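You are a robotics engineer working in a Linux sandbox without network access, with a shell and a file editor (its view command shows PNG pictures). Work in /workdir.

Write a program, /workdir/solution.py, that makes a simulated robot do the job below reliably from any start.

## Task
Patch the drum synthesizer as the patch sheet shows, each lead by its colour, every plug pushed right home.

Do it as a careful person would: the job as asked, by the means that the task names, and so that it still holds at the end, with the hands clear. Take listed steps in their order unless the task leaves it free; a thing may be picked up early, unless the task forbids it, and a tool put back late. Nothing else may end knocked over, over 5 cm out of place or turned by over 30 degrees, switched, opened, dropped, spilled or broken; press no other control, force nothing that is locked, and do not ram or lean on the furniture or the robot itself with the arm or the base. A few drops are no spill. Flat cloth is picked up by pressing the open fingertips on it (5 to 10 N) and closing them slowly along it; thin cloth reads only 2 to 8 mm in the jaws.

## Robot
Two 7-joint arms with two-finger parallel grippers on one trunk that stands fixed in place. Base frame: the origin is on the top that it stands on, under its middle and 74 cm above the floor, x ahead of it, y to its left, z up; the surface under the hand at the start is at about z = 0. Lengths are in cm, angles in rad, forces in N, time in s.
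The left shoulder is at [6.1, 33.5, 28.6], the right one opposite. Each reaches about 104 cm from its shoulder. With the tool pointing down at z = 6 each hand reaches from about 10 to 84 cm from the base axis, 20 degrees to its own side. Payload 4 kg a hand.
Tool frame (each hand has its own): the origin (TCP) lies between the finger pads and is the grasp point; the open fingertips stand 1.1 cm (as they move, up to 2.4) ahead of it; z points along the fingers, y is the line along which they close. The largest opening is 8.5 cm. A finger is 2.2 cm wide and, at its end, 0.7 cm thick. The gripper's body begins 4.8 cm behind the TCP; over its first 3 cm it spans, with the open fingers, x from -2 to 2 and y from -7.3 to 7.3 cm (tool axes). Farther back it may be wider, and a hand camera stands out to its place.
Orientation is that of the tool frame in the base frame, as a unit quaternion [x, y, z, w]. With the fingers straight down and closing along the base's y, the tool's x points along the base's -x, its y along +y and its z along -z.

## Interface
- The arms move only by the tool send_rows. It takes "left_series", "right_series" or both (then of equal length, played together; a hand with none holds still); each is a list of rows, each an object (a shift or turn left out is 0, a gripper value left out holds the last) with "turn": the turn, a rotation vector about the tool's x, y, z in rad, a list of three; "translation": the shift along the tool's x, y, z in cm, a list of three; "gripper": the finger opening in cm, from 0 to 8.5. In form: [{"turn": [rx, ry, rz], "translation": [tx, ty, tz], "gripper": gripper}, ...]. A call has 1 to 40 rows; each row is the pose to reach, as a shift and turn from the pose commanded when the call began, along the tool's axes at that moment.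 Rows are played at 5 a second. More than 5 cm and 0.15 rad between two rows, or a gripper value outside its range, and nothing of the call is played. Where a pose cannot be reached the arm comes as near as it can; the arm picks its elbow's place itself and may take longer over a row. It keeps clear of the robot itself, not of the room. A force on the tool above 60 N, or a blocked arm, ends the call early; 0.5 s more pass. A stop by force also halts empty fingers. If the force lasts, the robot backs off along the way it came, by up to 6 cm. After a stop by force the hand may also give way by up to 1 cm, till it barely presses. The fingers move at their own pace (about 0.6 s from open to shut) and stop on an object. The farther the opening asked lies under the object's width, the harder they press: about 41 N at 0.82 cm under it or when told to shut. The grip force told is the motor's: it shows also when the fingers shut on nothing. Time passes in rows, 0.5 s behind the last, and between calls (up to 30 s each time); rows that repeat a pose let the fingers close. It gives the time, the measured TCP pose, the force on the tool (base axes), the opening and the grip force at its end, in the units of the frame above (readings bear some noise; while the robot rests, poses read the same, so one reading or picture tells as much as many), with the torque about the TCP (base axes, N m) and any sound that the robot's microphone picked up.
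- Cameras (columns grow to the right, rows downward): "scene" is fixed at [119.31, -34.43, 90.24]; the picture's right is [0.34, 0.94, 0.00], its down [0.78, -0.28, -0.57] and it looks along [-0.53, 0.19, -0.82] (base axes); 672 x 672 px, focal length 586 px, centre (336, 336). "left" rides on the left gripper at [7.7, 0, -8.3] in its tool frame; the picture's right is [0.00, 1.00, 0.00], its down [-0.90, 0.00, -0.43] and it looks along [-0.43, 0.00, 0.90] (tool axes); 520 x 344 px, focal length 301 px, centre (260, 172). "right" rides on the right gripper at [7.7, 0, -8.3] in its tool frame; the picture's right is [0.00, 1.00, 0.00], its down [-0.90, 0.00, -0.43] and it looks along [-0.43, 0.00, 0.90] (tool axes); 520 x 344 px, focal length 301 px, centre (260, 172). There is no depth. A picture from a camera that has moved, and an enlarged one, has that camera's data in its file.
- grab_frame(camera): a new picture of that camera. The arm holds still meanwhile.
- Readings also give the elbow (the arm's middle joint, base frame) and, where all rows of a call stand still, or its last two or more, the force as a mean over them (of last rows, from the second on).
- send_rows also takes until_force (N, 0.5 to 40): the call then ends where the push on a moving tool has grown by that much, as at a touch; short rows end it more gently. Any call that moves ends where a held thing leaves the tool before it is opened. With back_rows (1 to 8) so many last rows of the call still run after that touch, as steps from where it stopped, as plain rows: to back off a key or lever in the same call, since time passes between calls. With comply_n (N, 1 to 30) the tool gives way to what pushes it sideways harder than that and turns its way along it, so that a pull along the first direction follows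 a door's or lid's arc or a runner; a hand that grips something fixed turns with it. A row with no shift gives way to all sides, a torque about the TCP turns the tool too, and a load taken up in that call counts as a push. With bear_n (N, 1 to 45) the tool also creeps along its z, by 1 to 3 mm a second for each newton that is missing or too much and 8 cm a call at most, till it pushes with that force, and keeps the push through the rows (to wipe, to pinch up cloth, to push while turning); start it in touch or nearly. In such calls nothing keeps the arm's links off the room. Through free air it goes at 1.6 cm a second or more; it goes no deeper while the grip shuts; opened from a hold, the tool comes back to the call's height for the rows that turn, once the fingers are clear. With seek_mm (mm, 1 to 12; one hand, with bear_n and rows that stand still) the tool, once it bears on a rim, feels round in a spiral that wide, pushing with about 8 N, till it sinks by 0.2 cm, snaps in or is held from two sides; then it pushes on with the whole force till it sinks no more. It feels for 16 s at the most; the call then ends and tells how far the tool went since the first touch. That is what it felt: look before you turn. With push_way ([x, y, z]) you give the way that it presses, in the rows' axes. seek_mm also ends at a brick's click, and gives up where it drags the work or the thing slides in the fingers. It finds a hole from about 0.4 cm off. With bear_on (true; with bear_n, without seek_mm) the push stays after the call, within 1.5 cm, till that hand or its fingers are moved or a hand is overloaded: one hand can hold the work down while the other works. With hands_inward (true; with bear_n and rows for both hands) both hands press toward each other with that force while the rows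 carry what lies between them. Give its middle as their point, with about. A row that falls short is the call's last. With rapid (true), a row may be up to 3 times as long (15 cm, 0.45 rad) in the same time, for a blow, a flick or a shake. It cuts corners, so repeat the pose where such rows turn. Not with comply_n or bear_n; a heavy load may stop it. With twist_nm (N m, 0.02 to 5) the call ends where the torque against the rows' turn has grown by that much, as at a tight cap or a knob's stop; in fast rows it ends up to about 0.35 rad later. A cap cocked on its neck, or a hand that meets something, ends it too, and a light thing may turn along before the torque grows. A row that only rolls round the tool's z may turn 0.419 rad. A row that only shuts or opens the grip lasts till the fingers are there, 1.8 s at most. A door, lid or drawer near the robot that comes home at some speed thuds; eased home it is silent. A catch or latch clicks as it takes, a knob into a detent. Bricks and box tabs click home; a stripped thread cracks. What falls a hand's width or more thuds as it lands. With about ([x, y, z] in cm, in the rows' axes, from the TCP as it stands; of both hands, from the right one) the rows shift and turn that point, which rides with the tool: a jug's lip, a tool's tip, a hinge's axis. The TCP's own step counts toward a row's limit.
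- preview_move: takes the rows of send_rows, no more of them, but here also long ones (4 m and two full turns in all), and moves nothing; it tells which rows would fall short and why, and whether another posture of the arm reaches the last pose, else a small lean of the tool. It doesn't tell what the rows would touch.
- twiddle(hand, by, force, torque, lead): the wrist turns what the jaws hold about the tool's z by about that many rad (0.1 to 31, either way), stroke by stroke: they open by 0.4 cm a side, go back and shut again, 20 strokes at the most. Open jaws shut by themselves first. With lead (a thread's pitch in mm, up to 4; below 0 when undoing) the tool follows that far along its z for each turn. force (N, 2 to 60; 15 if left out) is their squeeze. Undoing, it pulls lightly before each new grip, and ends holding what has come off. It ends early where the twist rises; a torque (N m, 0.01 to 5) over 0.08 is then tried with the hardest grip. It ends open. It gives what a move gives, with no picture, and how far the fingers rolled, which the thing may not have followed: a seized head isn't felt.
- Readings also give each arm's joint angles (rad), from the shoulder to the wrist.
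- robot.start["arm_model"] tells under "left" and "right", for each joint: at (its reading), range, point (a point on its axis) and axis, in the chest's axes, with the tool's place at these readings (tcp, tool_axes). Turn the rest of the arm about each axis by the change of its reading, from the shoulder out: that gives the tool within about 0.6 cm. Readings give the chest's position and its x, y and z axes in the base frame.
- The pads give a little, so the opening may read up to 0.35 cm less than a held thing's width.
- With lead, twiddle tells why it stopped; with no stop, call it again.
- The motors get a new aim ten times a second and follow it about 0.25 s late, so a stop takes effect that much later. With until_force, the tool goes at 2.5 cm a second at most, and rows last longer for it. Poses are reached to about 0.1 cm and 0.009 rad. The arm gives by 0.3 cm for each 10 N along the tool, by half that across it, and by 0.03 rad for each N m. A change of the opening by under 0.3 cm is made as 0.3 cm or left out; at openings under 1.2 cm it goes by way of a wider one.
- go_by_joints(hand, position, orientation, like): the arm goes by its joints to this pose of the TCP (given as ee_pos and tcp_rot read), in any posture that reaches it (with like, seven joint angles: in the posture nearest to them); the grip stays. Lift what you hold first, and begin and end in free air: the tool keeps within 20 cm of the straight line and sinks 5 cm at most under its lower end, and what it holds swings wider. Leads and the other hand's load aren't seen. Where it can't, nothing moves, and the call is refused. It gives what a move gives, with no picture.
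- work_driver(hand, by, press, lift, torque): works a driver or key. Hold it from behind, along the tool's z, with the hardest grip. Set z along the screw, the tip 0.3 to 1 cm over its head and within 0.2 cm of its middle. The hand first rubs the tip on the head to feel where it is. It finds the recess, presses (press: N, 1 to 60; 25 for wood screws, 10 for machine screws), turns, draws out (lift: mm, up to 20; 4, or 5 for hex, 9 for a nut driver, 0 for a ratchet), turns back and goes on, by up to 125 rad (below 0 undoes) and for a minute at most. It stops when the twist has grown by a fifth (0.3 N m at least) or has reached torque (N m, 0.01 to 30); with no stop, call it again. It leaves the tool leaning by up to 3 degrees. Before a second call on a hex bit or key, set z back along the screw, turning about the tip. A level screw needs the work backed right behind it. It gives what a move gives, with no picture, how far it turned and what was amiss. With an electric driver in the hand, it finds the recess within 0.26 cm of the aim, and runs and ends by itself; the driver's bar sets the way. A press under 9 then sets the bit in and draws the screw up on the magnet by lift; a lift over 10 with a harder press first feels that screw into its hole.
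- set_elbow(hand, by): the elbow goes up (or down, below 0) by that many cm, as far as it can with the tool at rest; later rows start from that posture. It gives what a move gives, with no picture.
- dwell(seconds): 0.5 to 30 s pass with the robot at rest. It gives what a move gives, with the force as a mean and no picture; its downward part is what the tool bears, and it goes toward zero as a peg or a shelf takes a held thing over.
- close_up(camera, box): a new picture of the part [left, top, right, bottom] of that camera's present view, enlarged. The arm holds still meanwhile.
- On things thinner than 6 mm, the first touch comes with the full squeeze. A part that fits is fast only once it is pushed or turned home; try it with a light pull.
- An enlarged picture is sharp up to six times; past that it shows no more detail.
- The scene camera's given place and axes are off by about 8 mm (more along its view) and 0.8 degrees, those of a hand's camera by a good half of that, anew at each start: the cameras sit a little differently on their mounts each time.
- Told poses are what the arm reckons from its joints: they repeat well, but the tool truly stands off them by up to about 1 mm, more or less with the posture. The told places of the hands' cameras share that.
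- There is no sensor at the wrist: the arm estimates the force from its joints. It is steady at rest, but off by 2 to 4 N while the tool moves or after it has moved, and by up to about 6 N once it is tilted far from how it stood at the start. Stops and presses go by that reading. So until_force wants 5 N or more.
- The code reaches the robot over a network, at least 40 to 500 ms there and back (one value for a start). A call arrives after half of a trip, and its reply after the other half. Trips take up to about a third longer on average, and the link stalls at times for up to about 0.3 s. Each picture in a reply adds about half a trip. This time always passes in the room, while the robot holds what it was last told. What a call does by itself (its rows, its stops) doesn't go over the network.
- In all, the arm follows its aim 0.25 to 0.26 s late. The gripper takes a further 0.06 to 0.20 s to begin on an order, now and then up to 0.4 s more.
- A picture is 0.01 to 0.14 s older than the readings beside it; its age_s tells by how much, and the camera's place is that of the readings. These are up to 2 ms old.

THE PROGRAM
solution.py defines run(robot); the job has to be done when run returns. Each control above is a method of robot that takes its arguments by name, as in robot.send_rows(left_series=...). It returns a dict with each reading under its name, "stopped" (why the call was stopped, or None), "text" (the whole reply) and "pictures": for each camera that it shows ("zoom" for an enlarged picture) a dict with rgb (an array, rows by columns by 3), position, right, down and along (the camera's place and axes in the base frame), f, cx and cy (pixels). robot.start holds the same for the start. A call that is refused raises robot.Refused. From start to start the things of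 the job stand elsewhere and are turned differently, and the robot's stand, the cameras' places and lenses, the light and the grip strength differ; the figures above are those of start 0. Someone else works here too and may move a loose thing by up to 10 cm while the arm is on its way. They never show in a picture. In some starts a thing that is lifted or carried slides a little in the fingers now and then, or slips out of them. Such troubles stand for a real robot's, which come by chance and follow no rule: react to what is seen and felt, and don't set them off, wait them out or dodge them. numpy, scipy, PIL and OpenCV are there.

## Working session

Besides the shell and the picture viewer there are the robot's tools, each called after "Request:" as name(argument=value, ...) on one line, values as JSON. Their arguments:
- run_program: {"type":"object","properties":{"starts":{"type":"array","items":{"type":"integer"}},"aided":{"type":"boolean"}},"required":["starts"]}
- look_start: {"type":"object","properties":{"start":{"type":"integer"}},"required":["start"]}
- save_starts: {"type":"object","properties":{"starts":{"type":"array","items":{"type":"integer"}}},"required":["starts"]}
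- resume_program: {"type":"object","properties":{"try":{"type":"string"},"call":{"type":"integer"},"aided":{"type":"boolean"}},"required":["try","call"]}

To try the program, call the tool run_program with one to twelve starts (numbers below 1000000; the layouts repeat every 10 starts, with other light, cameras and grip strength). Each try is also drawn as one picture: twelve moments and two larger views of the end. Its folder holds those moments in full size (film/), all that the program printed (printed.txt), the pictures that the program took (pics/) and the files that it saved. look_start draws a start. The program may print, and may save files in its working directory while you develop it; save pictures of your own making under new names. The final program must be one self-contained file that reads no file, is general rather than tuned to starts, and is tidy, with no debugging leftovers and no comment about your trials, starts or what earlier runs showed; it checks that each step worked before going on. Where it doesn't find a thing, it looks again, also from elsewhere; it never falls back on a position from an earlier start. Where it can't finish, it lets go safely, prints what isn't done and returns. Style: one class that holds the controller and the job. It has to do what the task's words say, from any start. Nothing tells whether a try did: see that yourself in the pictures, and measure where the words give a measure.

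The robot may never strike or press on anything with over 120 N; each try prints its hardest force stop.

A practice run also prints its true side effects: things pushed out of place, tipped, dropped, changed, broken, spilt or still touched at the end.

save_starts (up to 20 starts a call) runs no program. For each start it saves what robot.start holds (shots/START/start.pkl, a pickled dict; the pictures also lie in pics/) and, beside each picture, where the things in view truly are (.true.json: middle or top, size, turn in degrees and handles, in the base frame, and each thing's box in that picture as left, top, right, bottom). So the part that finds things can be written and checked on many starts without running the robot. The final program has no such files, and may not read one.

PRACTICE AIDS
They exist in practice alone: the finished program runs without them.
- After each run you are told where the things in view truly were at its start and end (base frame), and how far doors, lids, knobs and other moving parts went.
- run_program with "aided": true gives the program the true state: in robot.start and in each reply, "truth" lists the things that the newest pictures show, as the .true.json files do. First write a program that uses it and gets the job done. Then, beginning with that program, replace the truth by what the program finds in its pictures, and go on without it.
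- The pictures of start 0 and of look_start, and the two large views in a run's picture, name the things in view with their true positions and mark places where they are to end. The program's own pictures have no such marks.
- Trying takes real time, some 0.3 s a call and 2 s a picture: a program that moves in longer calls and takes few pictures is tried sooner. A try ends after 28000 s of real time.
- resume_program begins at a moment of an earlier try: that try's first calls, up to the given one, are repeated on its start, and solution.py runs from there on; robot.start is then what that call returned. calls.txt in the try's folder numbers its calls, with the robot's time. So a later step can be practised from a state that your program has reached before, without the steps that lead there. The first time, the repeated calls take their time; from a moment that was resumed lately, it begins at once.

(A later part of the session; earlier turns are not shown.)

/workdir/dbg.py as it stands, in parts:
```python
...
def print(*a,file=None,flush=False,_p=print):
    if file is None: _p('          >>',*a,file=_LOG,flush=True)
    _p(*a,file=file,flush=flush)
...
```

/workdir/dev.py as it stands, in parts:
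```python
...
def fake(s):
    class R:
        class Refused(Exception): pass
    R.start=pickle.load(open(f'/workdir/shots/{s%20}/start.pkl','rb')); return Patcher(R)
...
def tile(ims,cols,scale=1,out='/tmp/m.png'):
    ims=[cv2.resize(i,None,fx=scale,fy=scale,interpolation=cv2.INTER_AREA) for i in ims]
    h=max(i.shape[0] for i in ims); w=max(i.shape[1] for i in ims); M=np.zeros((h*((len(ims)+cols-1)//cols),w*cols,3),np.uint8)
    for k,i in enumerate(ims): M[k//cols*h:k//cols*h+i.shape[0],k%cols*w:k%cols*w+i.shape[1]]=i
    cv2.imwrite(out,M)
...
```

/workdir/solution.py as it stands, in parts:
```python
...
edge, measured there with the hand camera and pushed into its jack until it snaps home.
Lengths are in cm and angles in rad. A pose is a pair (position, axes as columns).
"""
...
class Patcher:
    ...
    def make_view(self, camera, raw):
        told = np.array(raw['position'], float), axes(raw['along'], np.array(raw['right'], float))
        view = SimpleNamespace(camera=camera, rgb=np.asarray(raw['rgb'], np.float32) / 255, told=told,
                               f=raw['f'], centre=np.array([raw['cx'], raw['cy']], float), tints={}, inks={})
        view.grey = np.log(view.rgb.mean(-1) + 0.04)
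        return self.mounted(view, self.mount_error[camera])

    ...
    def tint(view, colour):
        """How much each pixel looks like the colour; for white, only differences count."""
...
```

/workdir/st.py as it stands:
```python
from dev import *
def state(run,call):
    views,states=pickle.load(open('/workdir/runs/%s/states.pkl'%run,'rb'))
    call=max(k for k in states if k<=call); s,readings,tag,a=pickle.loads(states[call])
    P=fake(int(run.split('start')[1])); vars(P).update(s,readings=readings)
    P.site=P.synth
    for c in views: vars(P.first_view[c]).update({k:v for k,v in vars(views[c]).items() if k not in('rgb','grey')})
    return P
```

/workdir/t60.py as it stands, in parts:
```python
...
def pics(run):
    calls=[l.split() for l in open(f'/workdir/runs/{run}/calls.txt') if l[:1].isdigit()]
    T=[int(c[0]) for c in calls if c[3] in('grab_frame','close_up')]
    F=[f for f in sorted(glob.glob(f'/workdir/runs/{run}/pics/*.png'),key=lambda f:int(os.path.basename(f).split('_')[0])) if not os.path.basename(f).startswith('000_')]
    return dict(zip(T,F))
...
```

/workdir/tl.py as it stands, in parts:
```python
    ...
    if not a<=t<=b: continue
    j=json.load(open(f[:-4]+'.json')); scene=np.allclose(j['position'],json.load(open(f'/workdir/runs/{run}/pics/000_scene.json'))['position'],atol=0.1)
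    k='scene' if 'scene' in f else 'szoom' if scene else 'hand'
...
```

Request:
run_program(starts=[120,121,122,123,124,125,126,127,128,129])

```text
start 120: the program ran to its end; ended at 1638 s after 909 calls; force stops 0; side effects: none; picture: runs/043_start120/film.png
truly, at the start (base frame, cm): red jack lead middle [68.1, -39.9, 0.3]; red jack plug middle [80.9, -31.9, 0.7], turned 134.0 degrees; red jack plug middle [78.0, -28.9, 0.7], turned 134.0 degrees; blue jack lead middle [25.0, 13.7, 1.4]; blue jack plug middle [37.0, 22.7, 1.8], turned 135.0 degrees; blue jack plug middle [34.0, 25.7, 1.8], turned 135.0 degrees; yellow jack lead middle [39.1, -0.5, 1.4]; yellow jack plug middle [51.1, 8.6, 1.8], turned 135.0 degrees; yellow jack plug middle [48.2, 11.5, 1.8], turned 135.0 degrees; white jack lead middle [75.3, -40.8, 0.8]; white jack plug middle [89.7, -37.1, 0.7], turned 112.0 degrees; white jack plug middle [88.1, -33.2, 0.7], turned 112.0 degrees; orange jack lead middle [61.2, -58.5, 0.3]; orange jack plug middle [71.3, -47.4, 0.7], turned 146.0 degrees; orange jack plug middle [67.9, -45.0, 0.7], turned 146.0 degrees; green jack lead middle [32.1, 6.6, 1.4]
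truly, at the end (base frame, cm): red jack lead middle [65.0, -17.0, 10.1]; red jack plug middle [65.5, -26.4, 7.5], turned -3.0 degrees; red jack plug middle [56.9, -8.3, 7.5], turned 11.0 degrees; blue jack lead middle [59.1, -22.0, 16.5]; blue jack plug middle [64.9, -16.5, 7.5], turned -58.0 degrees; blue jack plug middle [62.9, -23.7, 7.5], turned 60.0 degrees; yellow jack lead middle [54.0, -19.2, 9.6]; yellow jack plug middle [59.5, -11.1, 7.5], turned -151.0 degrees; yellow jack plug middle [60.3, -21.0, 7.5], turned -147.0 degrees; white jack lead middle [54.8, -21.4, 10.6]; white jack plug middle [57.6, -18.3, 7.5], turned 179.0 degrees; white jack plug middle [62.2, -13.8, 7.5], turned 16.0 degrees; orange jack lead middle [62.7, -11.3, 9.7]; orange jack plug middle [54.3, -5.6, 7.5], turned 159.0 degrees; orange jack plug middle [55.0, -15.5, 7.5], turned -114.0 degrees; green jack lead middle [46.4, -11.5, 9.2]
truly, parts that move: drum synthesizer tempo knob turns from 0 (shut) to 270 (open) degrees: 100 at the start, 100 to 100 on the way, 100 at the end; drum synthesizer tune knob turns from 0 (shut) to 270 (open) degrees: 160 at the start, 160 to 160 on the way, 160 at the end
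The red lead: something is under the fingers.
The blue lead: it is out of reach.
The blue lead: its plug lies where it cannot be taken.
The blue lead: its plug lies where it cannot be taken.
All leads are patched.

start 121: the program ran to its end; ended at 1743 s after 933 calls; force stops 0; side effects: none; picture: runs/043_start121/film.png
truly, at the start (base frame, cm): red jack lead middle [84.6, 5.4, 0.4]; red jack plug middle [86.9, 20.3, 0.7], turned 179.0 degrees; red jack plug middle [82.7, 20.2, 0.7], turned 179.0 degrees; blue jack lead middle [17.9, 23.2, 1.4]; blue jack plug middle [20.1, 38.0, 1.8], turned 180.0 degrees; blue jack plug middle [15.9, 38.1, 1.8], turned 180.0 degrees; yellow jack lead middle [37.9, 23.1, 1.4]; yellow jack plug middle [40.1, 37.9, 1.8], turned 180.0 degrees; yellow jack plug middle [35.9, 37.9, 1.8], turned 180.0 degrees; white jack lead middle [96.4, -5.0, 0.3]; white jack plug middle [100.9, 9.3, 0.7], turned 171.0 degrees; white jack plug middle [96.8, 10.0, 0.7], turned 171.0 degrees; orange jack lead middle [89.7, 13.9, 0.3]; orange jack plug middle [98.7, 25.0, 0.7], turned 153.0 degrees; orange jack plug middle [96.0, 28.3, 0.7], turned 149.0 degrees; green jack lead middle [27.9, 23.1, 1.4]
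truly, at the end (base frame, cm): red jack lead middle [69.6, 29.1, 11.0]; red jack plug middle [55.9, 29.9, 7.5], turned 48.0 degrees; red jack plug middle [74.9, 23.3, 7.5], turned -86.0 degrees; blue jack lead middle [65.9, 19.9, 12.6]; blue jack plug middle [67.3, 29.8, 7.5], turned 180.0 degrees; blue jack plug middle [71.1, 23.3, 7.5], turned -166.0 degrees; yellow jack lead middle [59.0, 20.1, 10.1]; yellow jack plug middle [59.7, 29.8, 7.5], turned -179.0 degrees; yellow jack plug middle [67.3, 23.4, 7.5], turned -142.0 degrees; white jack lead middle [58.9, 21.5, 11.0]; white jack plug middle [63.5, 29.8, 7.5], turned 42.0 degrees; white jack plug middle [63.5, 23.4, 7.5], turned 75.0 degrees; orange jack lead middle [52.4, 20.0, 9.4]; orange jack plug middle [52.1, 29.9, 7.5], turned -151.0 degrees; orange jack plug middle [59.7, 23.4, 7.5], turned 142.0 degrees; green jack lead middle [48.2, 20.1, 11.4]
truly, parts that move: drum synthesizer decay knob turns from 0 (shut) to 270 (open) degrees: 70 at the start, 70 to 70 on the way, 70 at the end; drum synthesizer tune knob turns from 0 (shut) to 270 (open) degrees: 160 at the start, 160 to 160 on the way, 160 at the end; drum synthesizer volume knob turns from 0 (shut) to 270 (open) degrees: 130 at the start, 130 to 130 on the way, 130 at the end; drum synthesizer tempo knob turns from 0 (shut) to 270 (open) degrees: 100 at the start, 100 to 100 on the way, 100 at the end
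The white lead: the arm met something.
The white lead: the fingers did not close on the cable.
The white lead: the plug did not go into its jack.
The white lead: no plug was found within reach.
All leads are patched.

start 122: the program ran to its end; ended at 1145 s after 601 calls; force stops 1, the hardest at 76 N; side effects: none; picture: runs/043_start122/film.png
truly, at the start (base frame, cm): red jack lead middle [60.2, -52.7, 0.3]; red jack plug middle [72.2, -43.6, 0.7], turned 135.0 degrees; red jack plug middle [69.2, -40.7, 0.7], turned 135.0 degrees; blue jack lead middle [26.4, 9.5, 1.4]; blue jack plug middle [38.7, 18.1, 1.8], turned 133.0 degrees; blue jack plug middle [35.8, 21.2, 1.8], turned 133.0 degrees; yellow jack lead middle [40.1, -5.2, 1.4]; yellow jack plug middle [52.4, 3.5, 1.8], turned 133.0 degrees; yellow jack plug middle [49.5, 6.6, 1.8], turned 133.0 degrees; white jack lead middle [78.6, -49.4, 0.3]; white jack plug middle [83.0, -35.0, 0.7], turned 171.0 degrees; white jack plug middle [78.8, -34.4, 0.7], turned 171.0 degrees; orange jack lead middle [60.9, -61.6, 0.3]; orange jack plug middle [73.9, -54.1, 0.7], turned 128.0 degrees; orange jack plug middle [71.3, -50.7, 0.7], turned 128.0 degrees; green jack lead middle [33.3, 2.2, 1.4]
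truly, at the end (base frame, cm): red jack lead middle [57.3, -25.8, 9.5]; red jack plug middle [57.4, -13.3, 7.5], turned 148.0 degrees; red jack plug middle [65.8, -31.5, 7.5], turned -17.0 degrees; blue jack lead middle [61.3, -20.0, 13.4]; blue jack plug middle [65.2, -21.6, 7.5], turned -165.0 degrees; blue jack plug middle [63.2, -28.8, 7.5], turned -134.0 degrees; yellow jack lead middle [54.2, -24.8, 8.7]; yellow jack plug middle [60.0, -16.1, 7.5], turned -164.0 degrees; yellow jack plug middle [60.6, -26.0, 7.5], turned -141.0 degrees; white jack lead middle [66.1, -26.6, 9.4]; white jack plug middle [58.0, -23.2, 7.5], turned -180.0 degrees; white jack plug middle [62.6, -18.8, 7.5], turned -168.0 degrees; orange jack lead middle [62.5, -15.4, 8.3]; orange jack plug middle [54.8, -10.5, 7.5], turned 118.0 degrees; orange jack plug middle [55.4, -20.5, 7.5], turned -131.0 degrees; green jack lead middle [53.2, -18.9, 11.0]
All leads are patched.

start 123: the program ran to its end; ended at 1029 s after 618 calls; force stops 0; side effects: none; picture: runs/043_start123/film.png
truly, at the start (base frame, cm): red jack lead middle [71.5, -46.5, 0.3]; red jack plug middle [84.8, -42.1, 0.7], turned 101.0 degrees; red jack plug middle [84.0, -37.9, 0.7], turned 101.0 degrees; blue jack lead middle [28.7, 4.0, 1.4]; blue jack plug middle [40.9, 12.9, 1.8], turned 134.0 degrees; blue jack plug middle [37.9, 15.9, 1.8], turned 134.0 degrees; yellow jack lead middle [42.7, -10.3, 1.4]; yellow jack plug middle [54.8, -1.4, 1.8], turned 134.0 degrees; yellow jack plug middle [51.9, 1.6, 1.8], turned 134.0 degrees; white jack lead middle [65.5, -73.0, 0.3]; white jack plug middle [78.1, -64.8, 0.7], turned 131.0 degrees; white jack plug middle [75.3, -61.6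, 0.7], turned 131.0 degrees; orange jack lead middle [68.9, -62.7, 0.3]; orange jack plug middle [80.5, -52.8, 0.7], turned 145.0 degrees; orange jack plug middle [77.1, -50.4, 0.7], turned 145.0 degrees; green jack lead middle [35.7, -3.1, 1.4]
truly, at the end (base frame, cm): red jack lead middle [71.1, -24.8, 8.3]; red jack plug middle [60.1, -18.0, 7.5], turned 150.0 degrees; red jack plug middle [69.0, -36.0, 7.5], turned -155.0 degrees; blue jack lead middle [60.1, -31.8, 10.9]; blue jack plug middle [68.1, -26.2, 7.5], turned -164.0 degrees; blue jack plug middle [66.3, -33.3, 7.5], turned -120.0 degrees; yellow jack lead middle [57.9, -23.2, 13.3]; yellow jack plug middle [62.8, -20.7, 7.5], turned -165.0 degrees; yellow jack plug middle [63.6, -30.6, 7.5], turned -1.0 degrees; white jack lead middle [58.4, -31.5, 10.1]; white jack plug middle [65.5, -23.4, 7.5], turned -166.0 degrees; white jack plug middle [60.9, -27.9, 7.5], turned 1.0 degrees; orange jack lead middle [65.6, -22.6, 9.4]; orange jack plug middle [57.5, -15.3, 7.5], turned 152.0 degrees; orange jack plug middle [58.3, -25.2, 7.5], turned -146.0 degrees; green jack lead middle [53.5, -17.4, 9.9]
All leads are patched.

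start 124: the program ran to its end; ended at 1370 s after 741 calls; force stops 0; side effects: none; picture: runs/043_start124/film.png
truly, at the start (base frame, cm): red jack lead middle [70.8, -63.3, 0.3]; red jack plug middle [82.8, -54.3, 0.7], turned 135.0 degrees; red jack plug middle [79.8, -51.3, 0.7], turned 135.0 degrees; blue jack lead middle [37.3, -1.3, 1.4]; blue jack plug middle [49.4, 7.5, 1.8], turned 134.0 degrees; blue jack plug middle [46.5, 10.5, 1.8], turned 134.0 degrees; yellow jack lead middle [51.2, -15.7, 1.4]; yellow jack plug middle [63.4, -6.9, 1.8], turned 134.0 degrees; yellow jack plug middle [60.4, -3.9, 1.8], turned 134.0 degrees; white jack lead middle [87.8, -61.5, 0.3]; white jack plug middle [94.0, -47.6, 0.7], turned 164.0 degrees; white jack plug middle [89.8, -46.8, 0.7], turned 164.0 degrees; orange jack lead middle [84.5, -74.2, 0.4]; orange jack plug middle [91.8, -61.1, 0.7], turned 159.0 degrees; orange jack plug middle [87.9, -59.5, 0.7], turned 160.0 degrees; green jack lead middle [44.3, -8.5, 1.4]
truly, at the end (base frame, cm): red jack lead middle [79.3, -32.6, 9.4]; red jack plug middle [68.3, -23.8, 7.5], turned 165.0 degrees; red jack plug middle [77.1, -41.8, 7.5], turned -118.0 degrees; blue jack lead middle [81.6, -31.2, 9.6]; blue jack plug middle [76.3, -31.9, 7.5], turned -44.0 degrees; blue jack plug middle [74.5, -39.1, 7.5], turned -44.0 degrees; yellow jack lead middle [77.1, -27.0, 7.9]; yellow jack plug middle [71.0, -26.5, 7.5], turned -21.0 degrees; yellow jack plug middle [71.8, -36.4, 7.5], turned -23.0 degrees; white jack lead middle [70.5, -35.9, 11.1]; white jack plug middle [73.7, -29.1, 7.5], turned -105.0 degrees; white jack plug middle [69.1, -33.7, 7.5], turned -50.0 degrees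; orange jack lead middle [71.4, -29.1, 9.7]; orange jack plug middle [66.4, -31.0, 7.5], turned 136.0 degrees; orange jack plug middle [65.6, -21.1, 7.5], turned -105.0 degrees; green jack lead middle [64.3, -29.6, 11.0]
All leads are patched.

start 125: the program ran to its end; ended at 1083 s after 650 calls; force stops 0; side effects: none; picture: runs/043_start125/film.png
truly, at the start (base frame, cm): red jack lead middle [54.7, -50.9, 0.3]; red jack plug middle [66.8, -42.0, 0.7], turned 134.0 degrees; red jack plug middle [63.9, -39.0, 0.7], turned 134.0 degrees; blue jack lead middle [25.0, 13.7, 1.4]; blue jack plug middle [37.0, 22.7, 1.8], turned 135.0 degrees; blue jack plug middle [34.0, 25.7, 1.8], turned 135.0 degrees; yellow jack lead middle [39.1, -0.5, 1.4]; yellow jack plug middle [51.1, 8.5, 1.8], turned 135.0 degrees; yellow jack plug middle [48.2, 11.5, 1.8], turned 135.0 degrees; white jack lead middle [68.7, -60.7, 0.4]; white jack plug middle [79.6, -50.4, 0.7], turned 141.0 degrees; white jack plug middle [76.3, -47.7, 0.7], turned 141.0 degrees; orange jack lead middle [76.9, -46.0, 0.3]; orange jack plug middle [87.2, -35.1, 0.7], turned 145.0 degrees; orange jack plug middle [83.8, -32.7, 0.7], turned 145.0 degrees; green jack lead middle [32.1, 6.6, 1.4]
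truly, at the end (base frame, cm): red jack lead middle [64.0, -19.7, 12.1]; red jack plug middle [56.7, -8.1, 7.5], turned 30.0 degrees; red jack plug middle [65.6, -26.1, 7.5], turned 2.0 degrees; blue jack lead middle [69.9, -15.3, 8.8]; blue jack plug middle [64.8, -16.2, 7.5], turned 0.0 degrees; blue jack plug middle [62.9, -23.4, 7.5], turned 1.0 degrees; yellow jack lead middle [54.3, -20.0, 9.7]; yellow jack plug middle [59.4, -10.8, 7.5], turned -149.0 degrees; yellow jack plug middle [60.2, -20.7, 7.5], turned -143.0 degrees; white jack lead middle [57.9, -10.2, 11.8]; white jack plug middle [62.1, -13.5, 7.5], turned 165.0 degrees; white jack plug middle [57.5, -18.0, 7.5], turned -164.0 degrees; orange jack lead middle [54.6, -15.6, 11.0]; orange jack plug middle [54.0, -5.4, 7.5], turned 75.0 degrees; orange jack plug middle [54.9, -15.3, 7.5], turned -42.0 degrees; green jack lead middle [50.1, -13.4, 10.0]
The white lead: the arm fell short.
The white lead: the arm met something.
All leads are patched.

start 126: the program ran to its end; ended at 1211 s after 642 calls; force stops 0; side effects: none; picture: runs/043_start126/film.png
truly, at the start (base frame, cm): red jack lead middle [63.5, -42.3, 0.3]; red jack plug middle [75.5, -33.4, 0.7], turned 134.0 degrees; red jack plug middle [72.6, -30.4, 0.7], turned 134.0 degrees; blue jack lead middle [25.0, 13.7, 1.4]; blue jack plug middle [37.0, 22.7, 1.8], turned 135.0 degrees; blue jack plug middle [34.0, 25.7, 1.8], turned 135.0 degrees; yellow jack lead middle [39.1, -0.5, 1.4]; yellow jack plug middle [51.1, 8.5, 1.8], turned 135.0 degrees; yellow jack plug middle [48.2, 11.5, 1.8], turned 135.0 degrees; white jack lead middle [71.4, -57.6, 0.4]; white jack plug middle [82.7, -47.7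, 0.8], turned 139.0 degrees; white jack plug middle [79.1, -44.7, 0.7], turned 142.0 degrees; orange jack lead middle [81.2, -49.3, 0.3]; orange jack plug middle [87.6, -35.7, 0.7], turned 163.0 degrees; orange jack plug middle [83.6, -34.4, 0.7], turned 163.0 degrees; green jack lead middle [32.1, 6.6, 1.4]
truly, at the end (base frame, cm): red jack lead middle [56.7, -21.1, 10.1]; red jack plug middle [56.8, -8.2, 7.5], turned 165.0 degrees; red jack plug middle [65.7, -26.2, 7.5], turned -172.0 degrees; blue jack lead middle [62.5, -23.5, 10.6]; blue jack plug middle [64.9, -16.3, 7.5], turned -16.0 degrees; blue jack plug middle [63.0, -23.5, 7.5], turned 45.0 degrees; yellow jack lead middle [54.2, -18.8, 9.2]; yellow jack plug middle [59.5, -10.9, 7.5], turned -150.0 degrees; yellow jack plug middle [60.3, -20.8, 7.5], turned -96.0 degrees; white jack lead middle [66.6, -20.6, 9.6]; white jack plug middle [62.2, -13.6, 7.5], turned 164.0 degrees; white jack plug middle [57.6, -18.1, 7.5], turned -93.0 degrees; orange jack lead middle [63.0, -10.6, 11.4]; orange jack plug middle [54.1, -5.5, 7.5], turned -151.0 degrees; orange jack plug middle [55.0, -15.4, 7.5], turned -120.0 degrees; green jack lead middle [45.5, -10.8, 8.9]
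The white lead: the arm fell short.
The white lead: the arm fell short.
All leads are patched.

start 127: the program ran to its end; ended at 975 s after 581 calls; force stops 0; side effects: none; picture: runs/043_start127/film.png
truly, at the start (base frame, cm): red jack lead middle [60.2, -52.7, 0.3]; red jack plug middle [72.2, -43.6, 0.7], turned 135.0 degrees; red jack plug middle [69.2, -40.7, 0.7], turned 135.0 degrees; blue jack lead middle [25.9, 7.8, 1.4]; blue jack plug middle [38.0, 16.7, 1.8], turned 135.0 degrees; blue jack plug middle [35.0, 19.7, 1.8], turned 135.0 degrees; yellow jack lead middle [40.0, -6.5, 1.4]; yellow jack plug middle [52.1, 2.5, 1.8], turned 135.0 degrees; yellow jack plug middle [49.1, 5.5, 1.8], turned 135.0 degrees; white jack lead middle [79.6, -53.6, 0.3]; white jack plug middle [89.4, -42.4, 0.7], turned 149.0 degrees; white jack plug middle [85.9, -39.9, 0.7], turned 145.0 degrees; orange jack lead middle [75.3, -63.2, 0.4]; orange jack plug middle [81.0, -49.2, 0.7], turned 158.0 degrees; orange jack plug middle [77.2, -48.5, 0.7], turned 164.0 degrees; green jack lead middle [33.0, 0.7, 1.4]
truly, at the end (base frame, cm): red jack lead middle [68.5, -23.2, 9.5]; red jack plug middle [57.6, -14.2, 7.5], turned 151.0 degrees; red jack plug middle [66.4, -32.1, 7.5], turned -155.0 degrees; blue jack lead middle [57.0, -26.7, 12.0]; blue jack plug middle [65.6, -22.3, 7.5], turned -165.0 degrees; blue jack plug middle [63.8, -29.5, 7.5], turned 118.0 degrees; yellow jack lead middle [53.5, -23.1, 10.0]; yellow jack plug middle [60.3, -16.9, 7.5], turned -7.0 degrees; yellow jack plug middle [61.1, -26.8, 7.5], turned -140.0 degrees; white jack lead middle [66.4, -28.3, 14.0]; white jack plug middle [58.4, -24.1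, 7.5], turned 161.0 degrees; white jack plug middle [62.9, -19.6, 7.5], turned -166.0 degrees; orange jack lead middle [56.0, -23.7, 13.7]; orange jack plug middle [54.9, -11.5, 7.5], turned -149.0 degrees; orange jack plug middle [55.7, -21.4, 7.5], turned 1.0 degrees; green jack lead middle [47.9, -18.1, 9.2]
All leads are patched.

start 128: the program ran to its end; ended at 1541 s after 784 calls; force stops 0; side effects: none; picture: runs/043_start128/film.png
truly, at the start (base frame, cm): red jack lead middle [60.2, -45.6, 0.3]; red jack plug middle [72.2, -36.6, 0.7], turned 135.0 degrees; red jack plug middle [69.2, -33.6, 0.7], turned 135.0 degrees; blue jack lead middle [25.0, 13.7, 1.4]; blue jack plug middle [37.0, 22.7, 1.8], turned 135.0 degrees; blue jack plug middle [34.0, 25.7, 1.8], turned 135.0 degrees; yellow jack lead middle [39.1, -0.5, 1.4]; yellow jack plug middle [51.1, 8.5, 1.8], turned 135.0 degrees; yellow jack plug middle [48.2, 11.5, 1.8], turned 135.0 degrees; white jack lead middle [79.6, -49.3, 0.3]; white jack plug middle [89.3, -37.9, 0.7], turned 147.0 degrees; white jack plug middle [85.8, -35.6, 0.7], turned 147.0 degrees; orange jack lead middle [58.5, -58.7, 0.3]; orange jack plug middle [70.1, -49.2, 0.7], turned 137.0 degrees; orange jack plug middle [67.0, -46.3, 0.7], turned 137.0 degrees; green jack lead middle [32.1, 6.6, 1.4]
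truly, at the end (base frame, cm): red jack lead middle [55.6, -22.0, 9.8]; red jack plug middle [65.4, -26.4, 7.5], turned 167.0 degrees; red jack plug middle [56.7, -8.3, 7.5], turned 30.0 degrees; blue jack lead middle [64.3, -14.7, 10.2]; blue jack plug middle [64.7, -16.5, 7.5], turned -154.0 degrees; blue jack plug middle [62.8, -23.7, 7.5], turned -120.0 degrees; yellow jack lead middle [53.3, -19.5, 9.3]; yellow jack plug middle [59.4, -11.0, 7.5], turned -148.0 degrees; yellow jack plug middle [60.1, -20.9, 7.5], turned -149.0 degrees; white jack lead middle [61.4, -23.6, 10.3]; white jack plug middle [57.4, -18.2, 7.5], turned 133.0 degrees; white jack plug middle [62.0, -13.8, 7.5], turned -170.0 degrees; orange jack lead middle [61.6, -10.3, 8.5]; orange jack plug middle [54.1, -5.6, 7.5], turned 72.0 degrees; orange jack plug middle [54.8, -15.5, 7.5], turned -133.0 degrees; green jack lead middle [49.4, -13.7, 10.3]
truly, parts that move: drum synthesizer decay knob turns from 0 (shut) to 270 (open) degrees: 70 at the start, 70 to 70 on the way, 70 at the end
The red lead: it is out of reach.
All leads are patched.

start 129: the program ran to its end; ended at 1567 s after 717 calls; force stops 0; side effects: none; picture: runs/043_start129/film.png
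truly, at the start (base frame, cm): red jack lead middle [89.1, 15.0, 0.3]; red jack plug middle [89.0, 29.8, 0.7], turned -172.0 degrees; red jack plug middle [84.8, 29.5, 0.7], turned -171.0 degrees; blue jack lead middle [17.7, 23.5, 1.4]; blue jack plug middle [19.8, 38.3, 1.8], turned -180.0 degrees; blue jack plug middle [15.6, 38.3, 1.8], turned -180.0 degrees; yellow jack lead middle [37.8, 23.5, 1.4]; yellow jack plug middle [39.8, 38.4, 1.8], turned -180.0 degrees; yellow jack plug middle [35.6, 38.4, 1.8], turned -180.0 degrees; white jack lead middle [100.3, 18.7, 0.3]; white jack plug middle [101.2, 33.7, 0.7], turned -175.0 degrees; white jack plug middle [97.0, 33.4, 0.7], turned -175.0 degrees; orange jack lead middle [87.3, 3.2, 0.4]; orange jack plug middle [88.9, 18.1, 0.7], turned -178.0 degrees; orange jack plug middle [84.6, 18.0, 0.7], turned -178.0 degrees; green jack lead middle [27.8, 23.5, 1.4]
truly, at the end (base frame, cm): red jack lead middle [63.3, 21.3, 11.8]; red jack plug middle [55.6, 30.5, 7.5], turned 138.0 degrees; red jack plug middle [74.7, 24.2, 7.5], turned -117.0 degrees; blue jack lead middle [62.7, 21.7, 13.1]; blue jack plug middle [67.0, 30.5, 7.5], turned -180.0 degrees; blue jack plug middle [70.9, 24.2, 7.5], turned -165.0 degrees; yellow jack lead middle [59.1, 20.6, 11.0]; yellow jack plug middle [59.4, 30.5, 7.5], turned -179.0 degrees; yellow jack plug middle [67.1, 24.2, 7.5], turned -137.0 degrees; white jack lead middle [68.1, 24.0, 10.4]; white jack plug middle [63.3, 24.1, 7.5], turned 40.0 degrees; white jack plug middle [63.2, 30.5, 7.5], turned 90.0 degrees; orange jack lead middle [62.7, 28.6, 9.9]; orange jack plug middle [51.8, 30.5, 7.5], turned 139.0 degrees; orange jack plug middle [59.5, 24.1, 7.5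], turned -137.0 degrees; green jack lead middle [49.6, 20.1, 10.7]
truly, parts that move: drum synthesizer volume knob turns from 0 (shut) to 270 (open) degrees: 130 at the start, 130 to 130 on the way, 130 at the end; drum synthesizer tempo knob turns from 0 (shut) to 270 (open) degrees: 100 at the start, 100 to 100 on the way, 100 at the end
All leads are patched.
```

```bash
cd /workdir; cmp solution.py old/solution_043.py && cmp solution.py runs/043_start120/solution.py && echo same; python3 - <<'E'
from t60 import *
ims=[]
for s in range(120,130):
    F=pics(f'043_start{s}'); p0=json.load(open(f'runs/043_start{s}/pics/000_scene.json'))['position']
    z=[f for k,f in sorted(F.items()) if 'scene' not in f and np.allclose(json.load(open(f[:-4]+'.json'))['position'],p0,atol=0.1)]
    im=cv2.resize(cv2.imread(z[-1]),(390,390),interpolation=cv2.INTER_AREA); cv2.putText(im,str(s),(3,18),0,0.7,(0,255,255),2); ims.append(im)
tile(ims,5,1)
E
grep -v "^[0-9]* [0-9.]* s [a-z_]*$" runs/043_start122/calls.txt | head; ls runs/043_start122/film
```

```text
same
00_0s.png
01_93s.png
02_193s.png
03_402s.png
04_497s.png
05_614s.png
06_748s.png
07_833s.png
08_913s.png
09_1033s.png
10_1106s.png
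11_1145s.png
```

View /tmp/m.png

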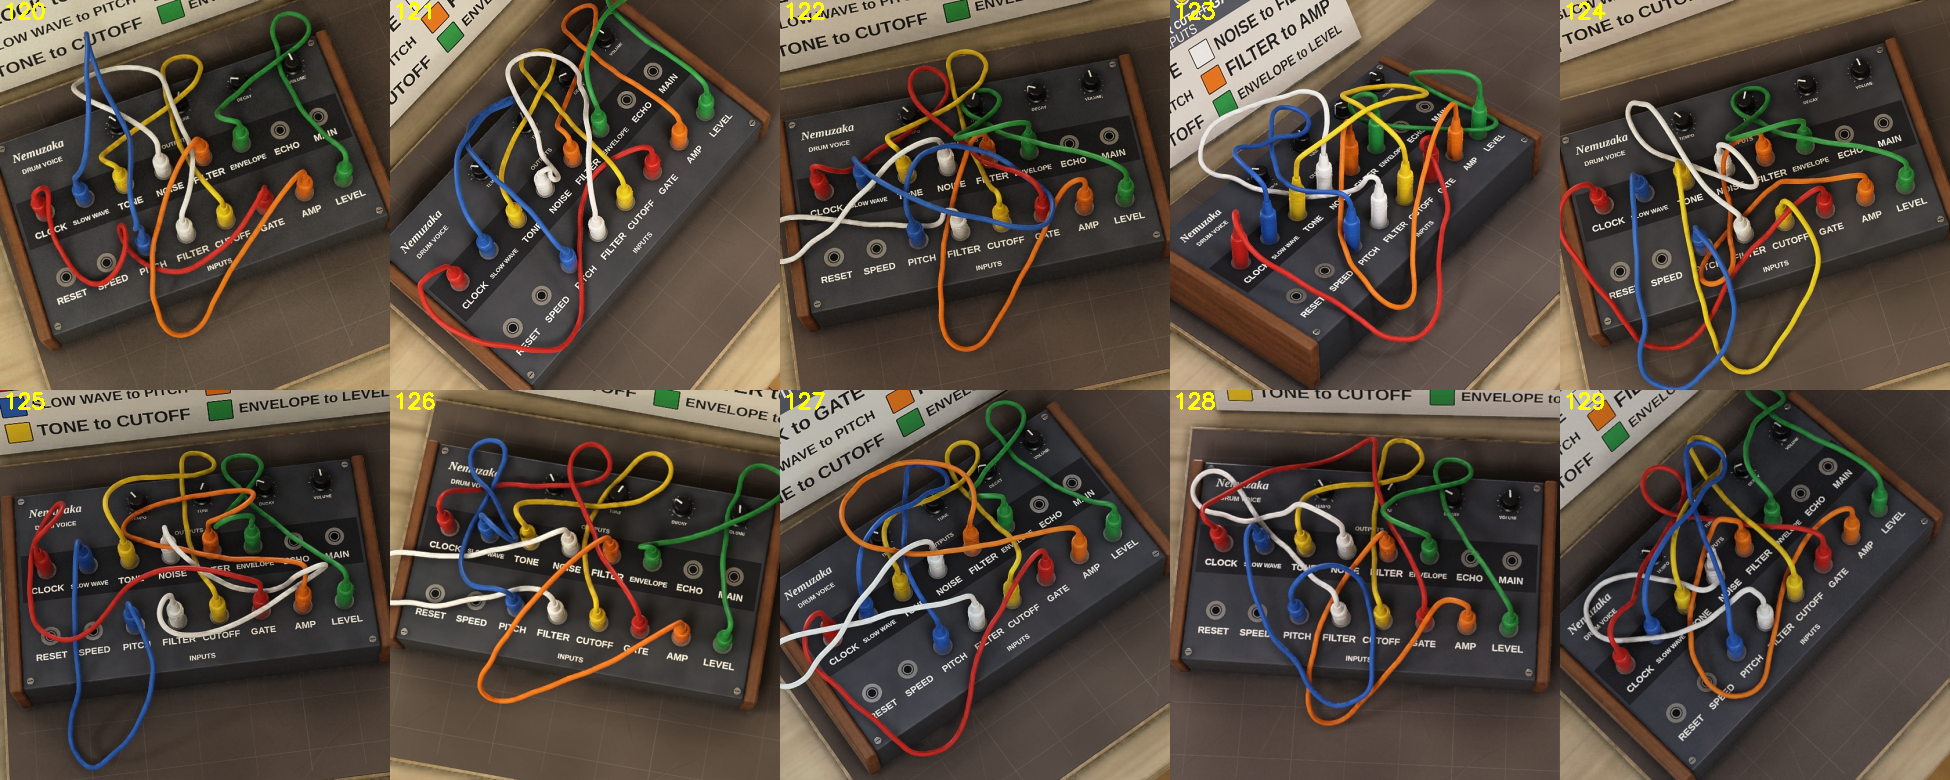

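View /workdir/runs/043_start122/film.png

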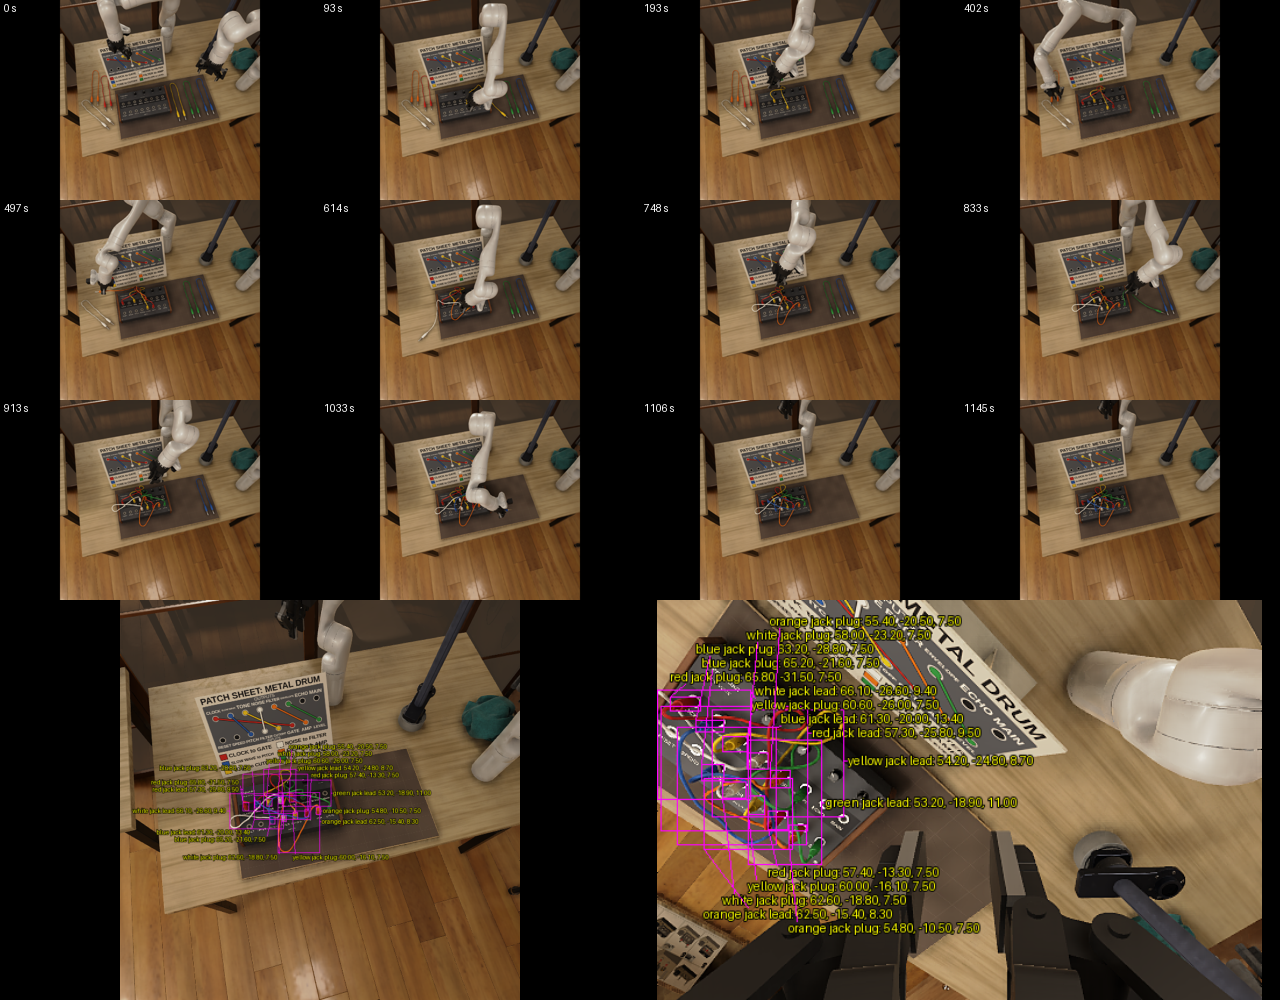

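```bash
cd /workdir && python3 - <<'E'
from t60 import *
ims=[]; ends=[]
for s in range(120,130):
    run=f'043_start{s}'; F=pics(run); p0=json.load(open(f'runs/{run}/pics/000_scene.json'))['position']
    K=sorted(F); hand=lambda k:not np.allclose(json.load(open(F[k][:-4]+'.json'))['position'],p0,atol=0.1)
    last=[]
    for k in K[::-1]:
        if hand(k): last.append(k)
        elif last: break
    last=last[::-1]; third=last[2::3]
    P=fake(s); area=lambda k:P.tint(P.make_view('right',raw(F[k])),'green').sum()
    for k in sorted(third,key=area)[-2:]:
        im=cv2.resize(cv2.imread(F[k]),(390,258),interpolation=cv2.INTER_AREA); cv2.putText(im,str(s),(3,18),0,0.7,(0,255,255),2); ims.append(im)
    f=sorted(glob.glob(f'runs/{run}/film/*.png'))[-1]; im=cv2.resize(cv2.imread(f),(300,300),interpolation=cv2.INTER_AREA); cv2.putText(im,str(s),(3,18),0,0.7,(0,255,255),2); ends.append(im)
tile(ims[0::2]+ims[1::2],5,1); tile(ends,5,1,'/tmp/e.png')
E
python3 - <<'E'
import ast
t=ast.parse(open('/workdir/solution.py').read()); print([n.name for n in t.body if isinstance(n,ast.ClassDef)],[ast.unparse(n) for n in t.body if isinstance(n,(ast.Import,ast.ImportFrom))])
E
grep -n "#" /workdir/solution.py | grep -v -- "-----" | cut -c1-130; grep -n "print(" /workdir/solution.py | cut -c1-130
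```

```text
['Setback', 'Patcher'] ['from types import SimpleNamespace', 'import cv2', 'import numpy as np', 'from scipy.optimize import least_squares', 'from scipy.spatial.transform import Rotation']
18:# A plug, from its shoulder (where the pin leaves the barrel), and its cable.
21:# Points on one side of its outline: behind the shoulder, to the side, round the end; outward to the side, ahead.
30:BLOOM = 0.07  # blur makes a held plug look that much nearer
34:# The synthesizer, from the middle of its jacks: x along the rows, y to the back, z up.
36:GAPS = np.arange(-0.8, 2.6, 0.05)  # heights of a plug's shoulder over the panel that are tried
43:# The sheet, from the middle of its foot: x to the right, y up the paper.
47:# The gripper, in the tool frame. Sections of the fingers: z, half width in x, thickness in y.
55:ROUGH, CLOSE = np.array([0.15, 0.4, 0.2]), np.array([0.045, 0.2, 0.07])  # the play of a held plug
220:        self.synth = self.site = self.mat = self.sheet = self.portrait = None  # site: the synthesizer's first pose
1638:            print(f'{title}: {setback}.')
1702:            print(f'Stopped: {setback}.')
1704:        print('All leads are patched.' if self.patch and not left else f'Not done: {", ".join(left) or "any lead"}.')
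```

View /tmp/m.png

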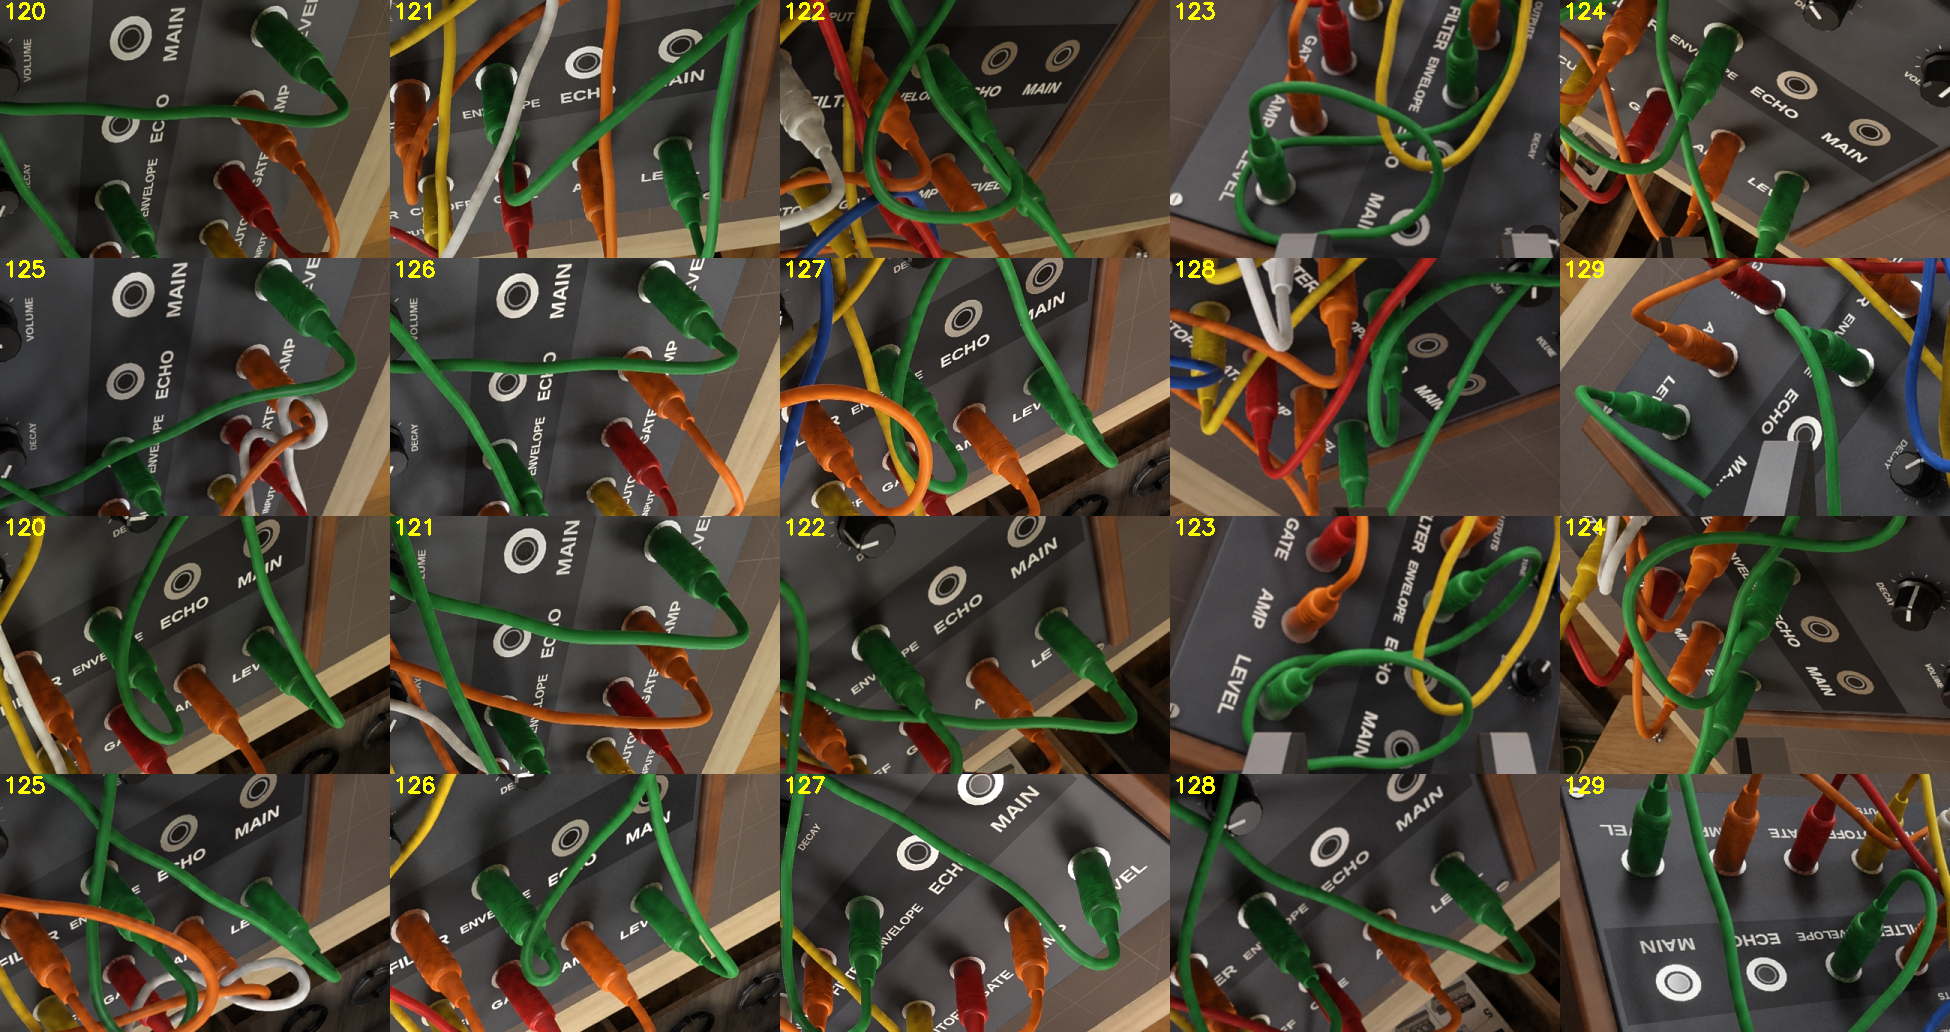

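View /tmp/e.png

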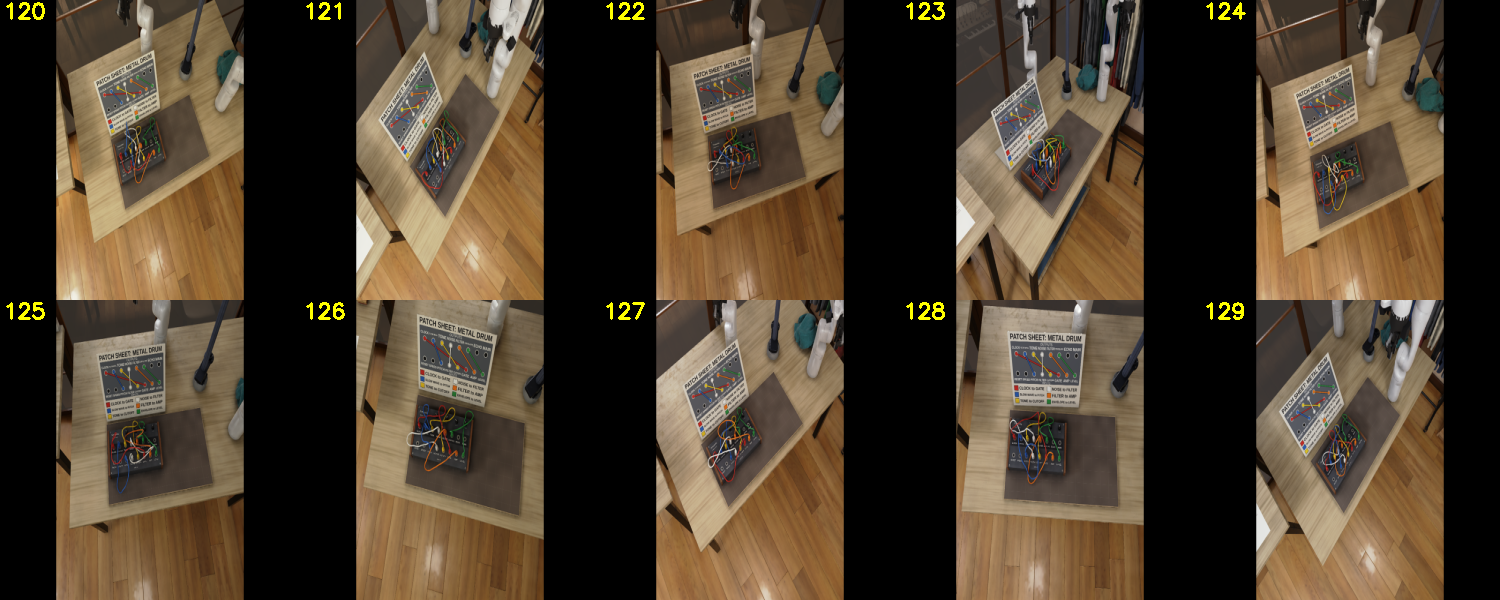

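```bash
cd /workdir && cmp solution.py old/solution_043.py && echo "identical to tested version" && python3 -m py_compile solution.py && echo compiles && grep -nE "open\(|pickle|imread|imwrite|np\.load|truth" solution.py; wc -l solution.py
```

```text
identical to tested version
compiles
1708 solution.py
```

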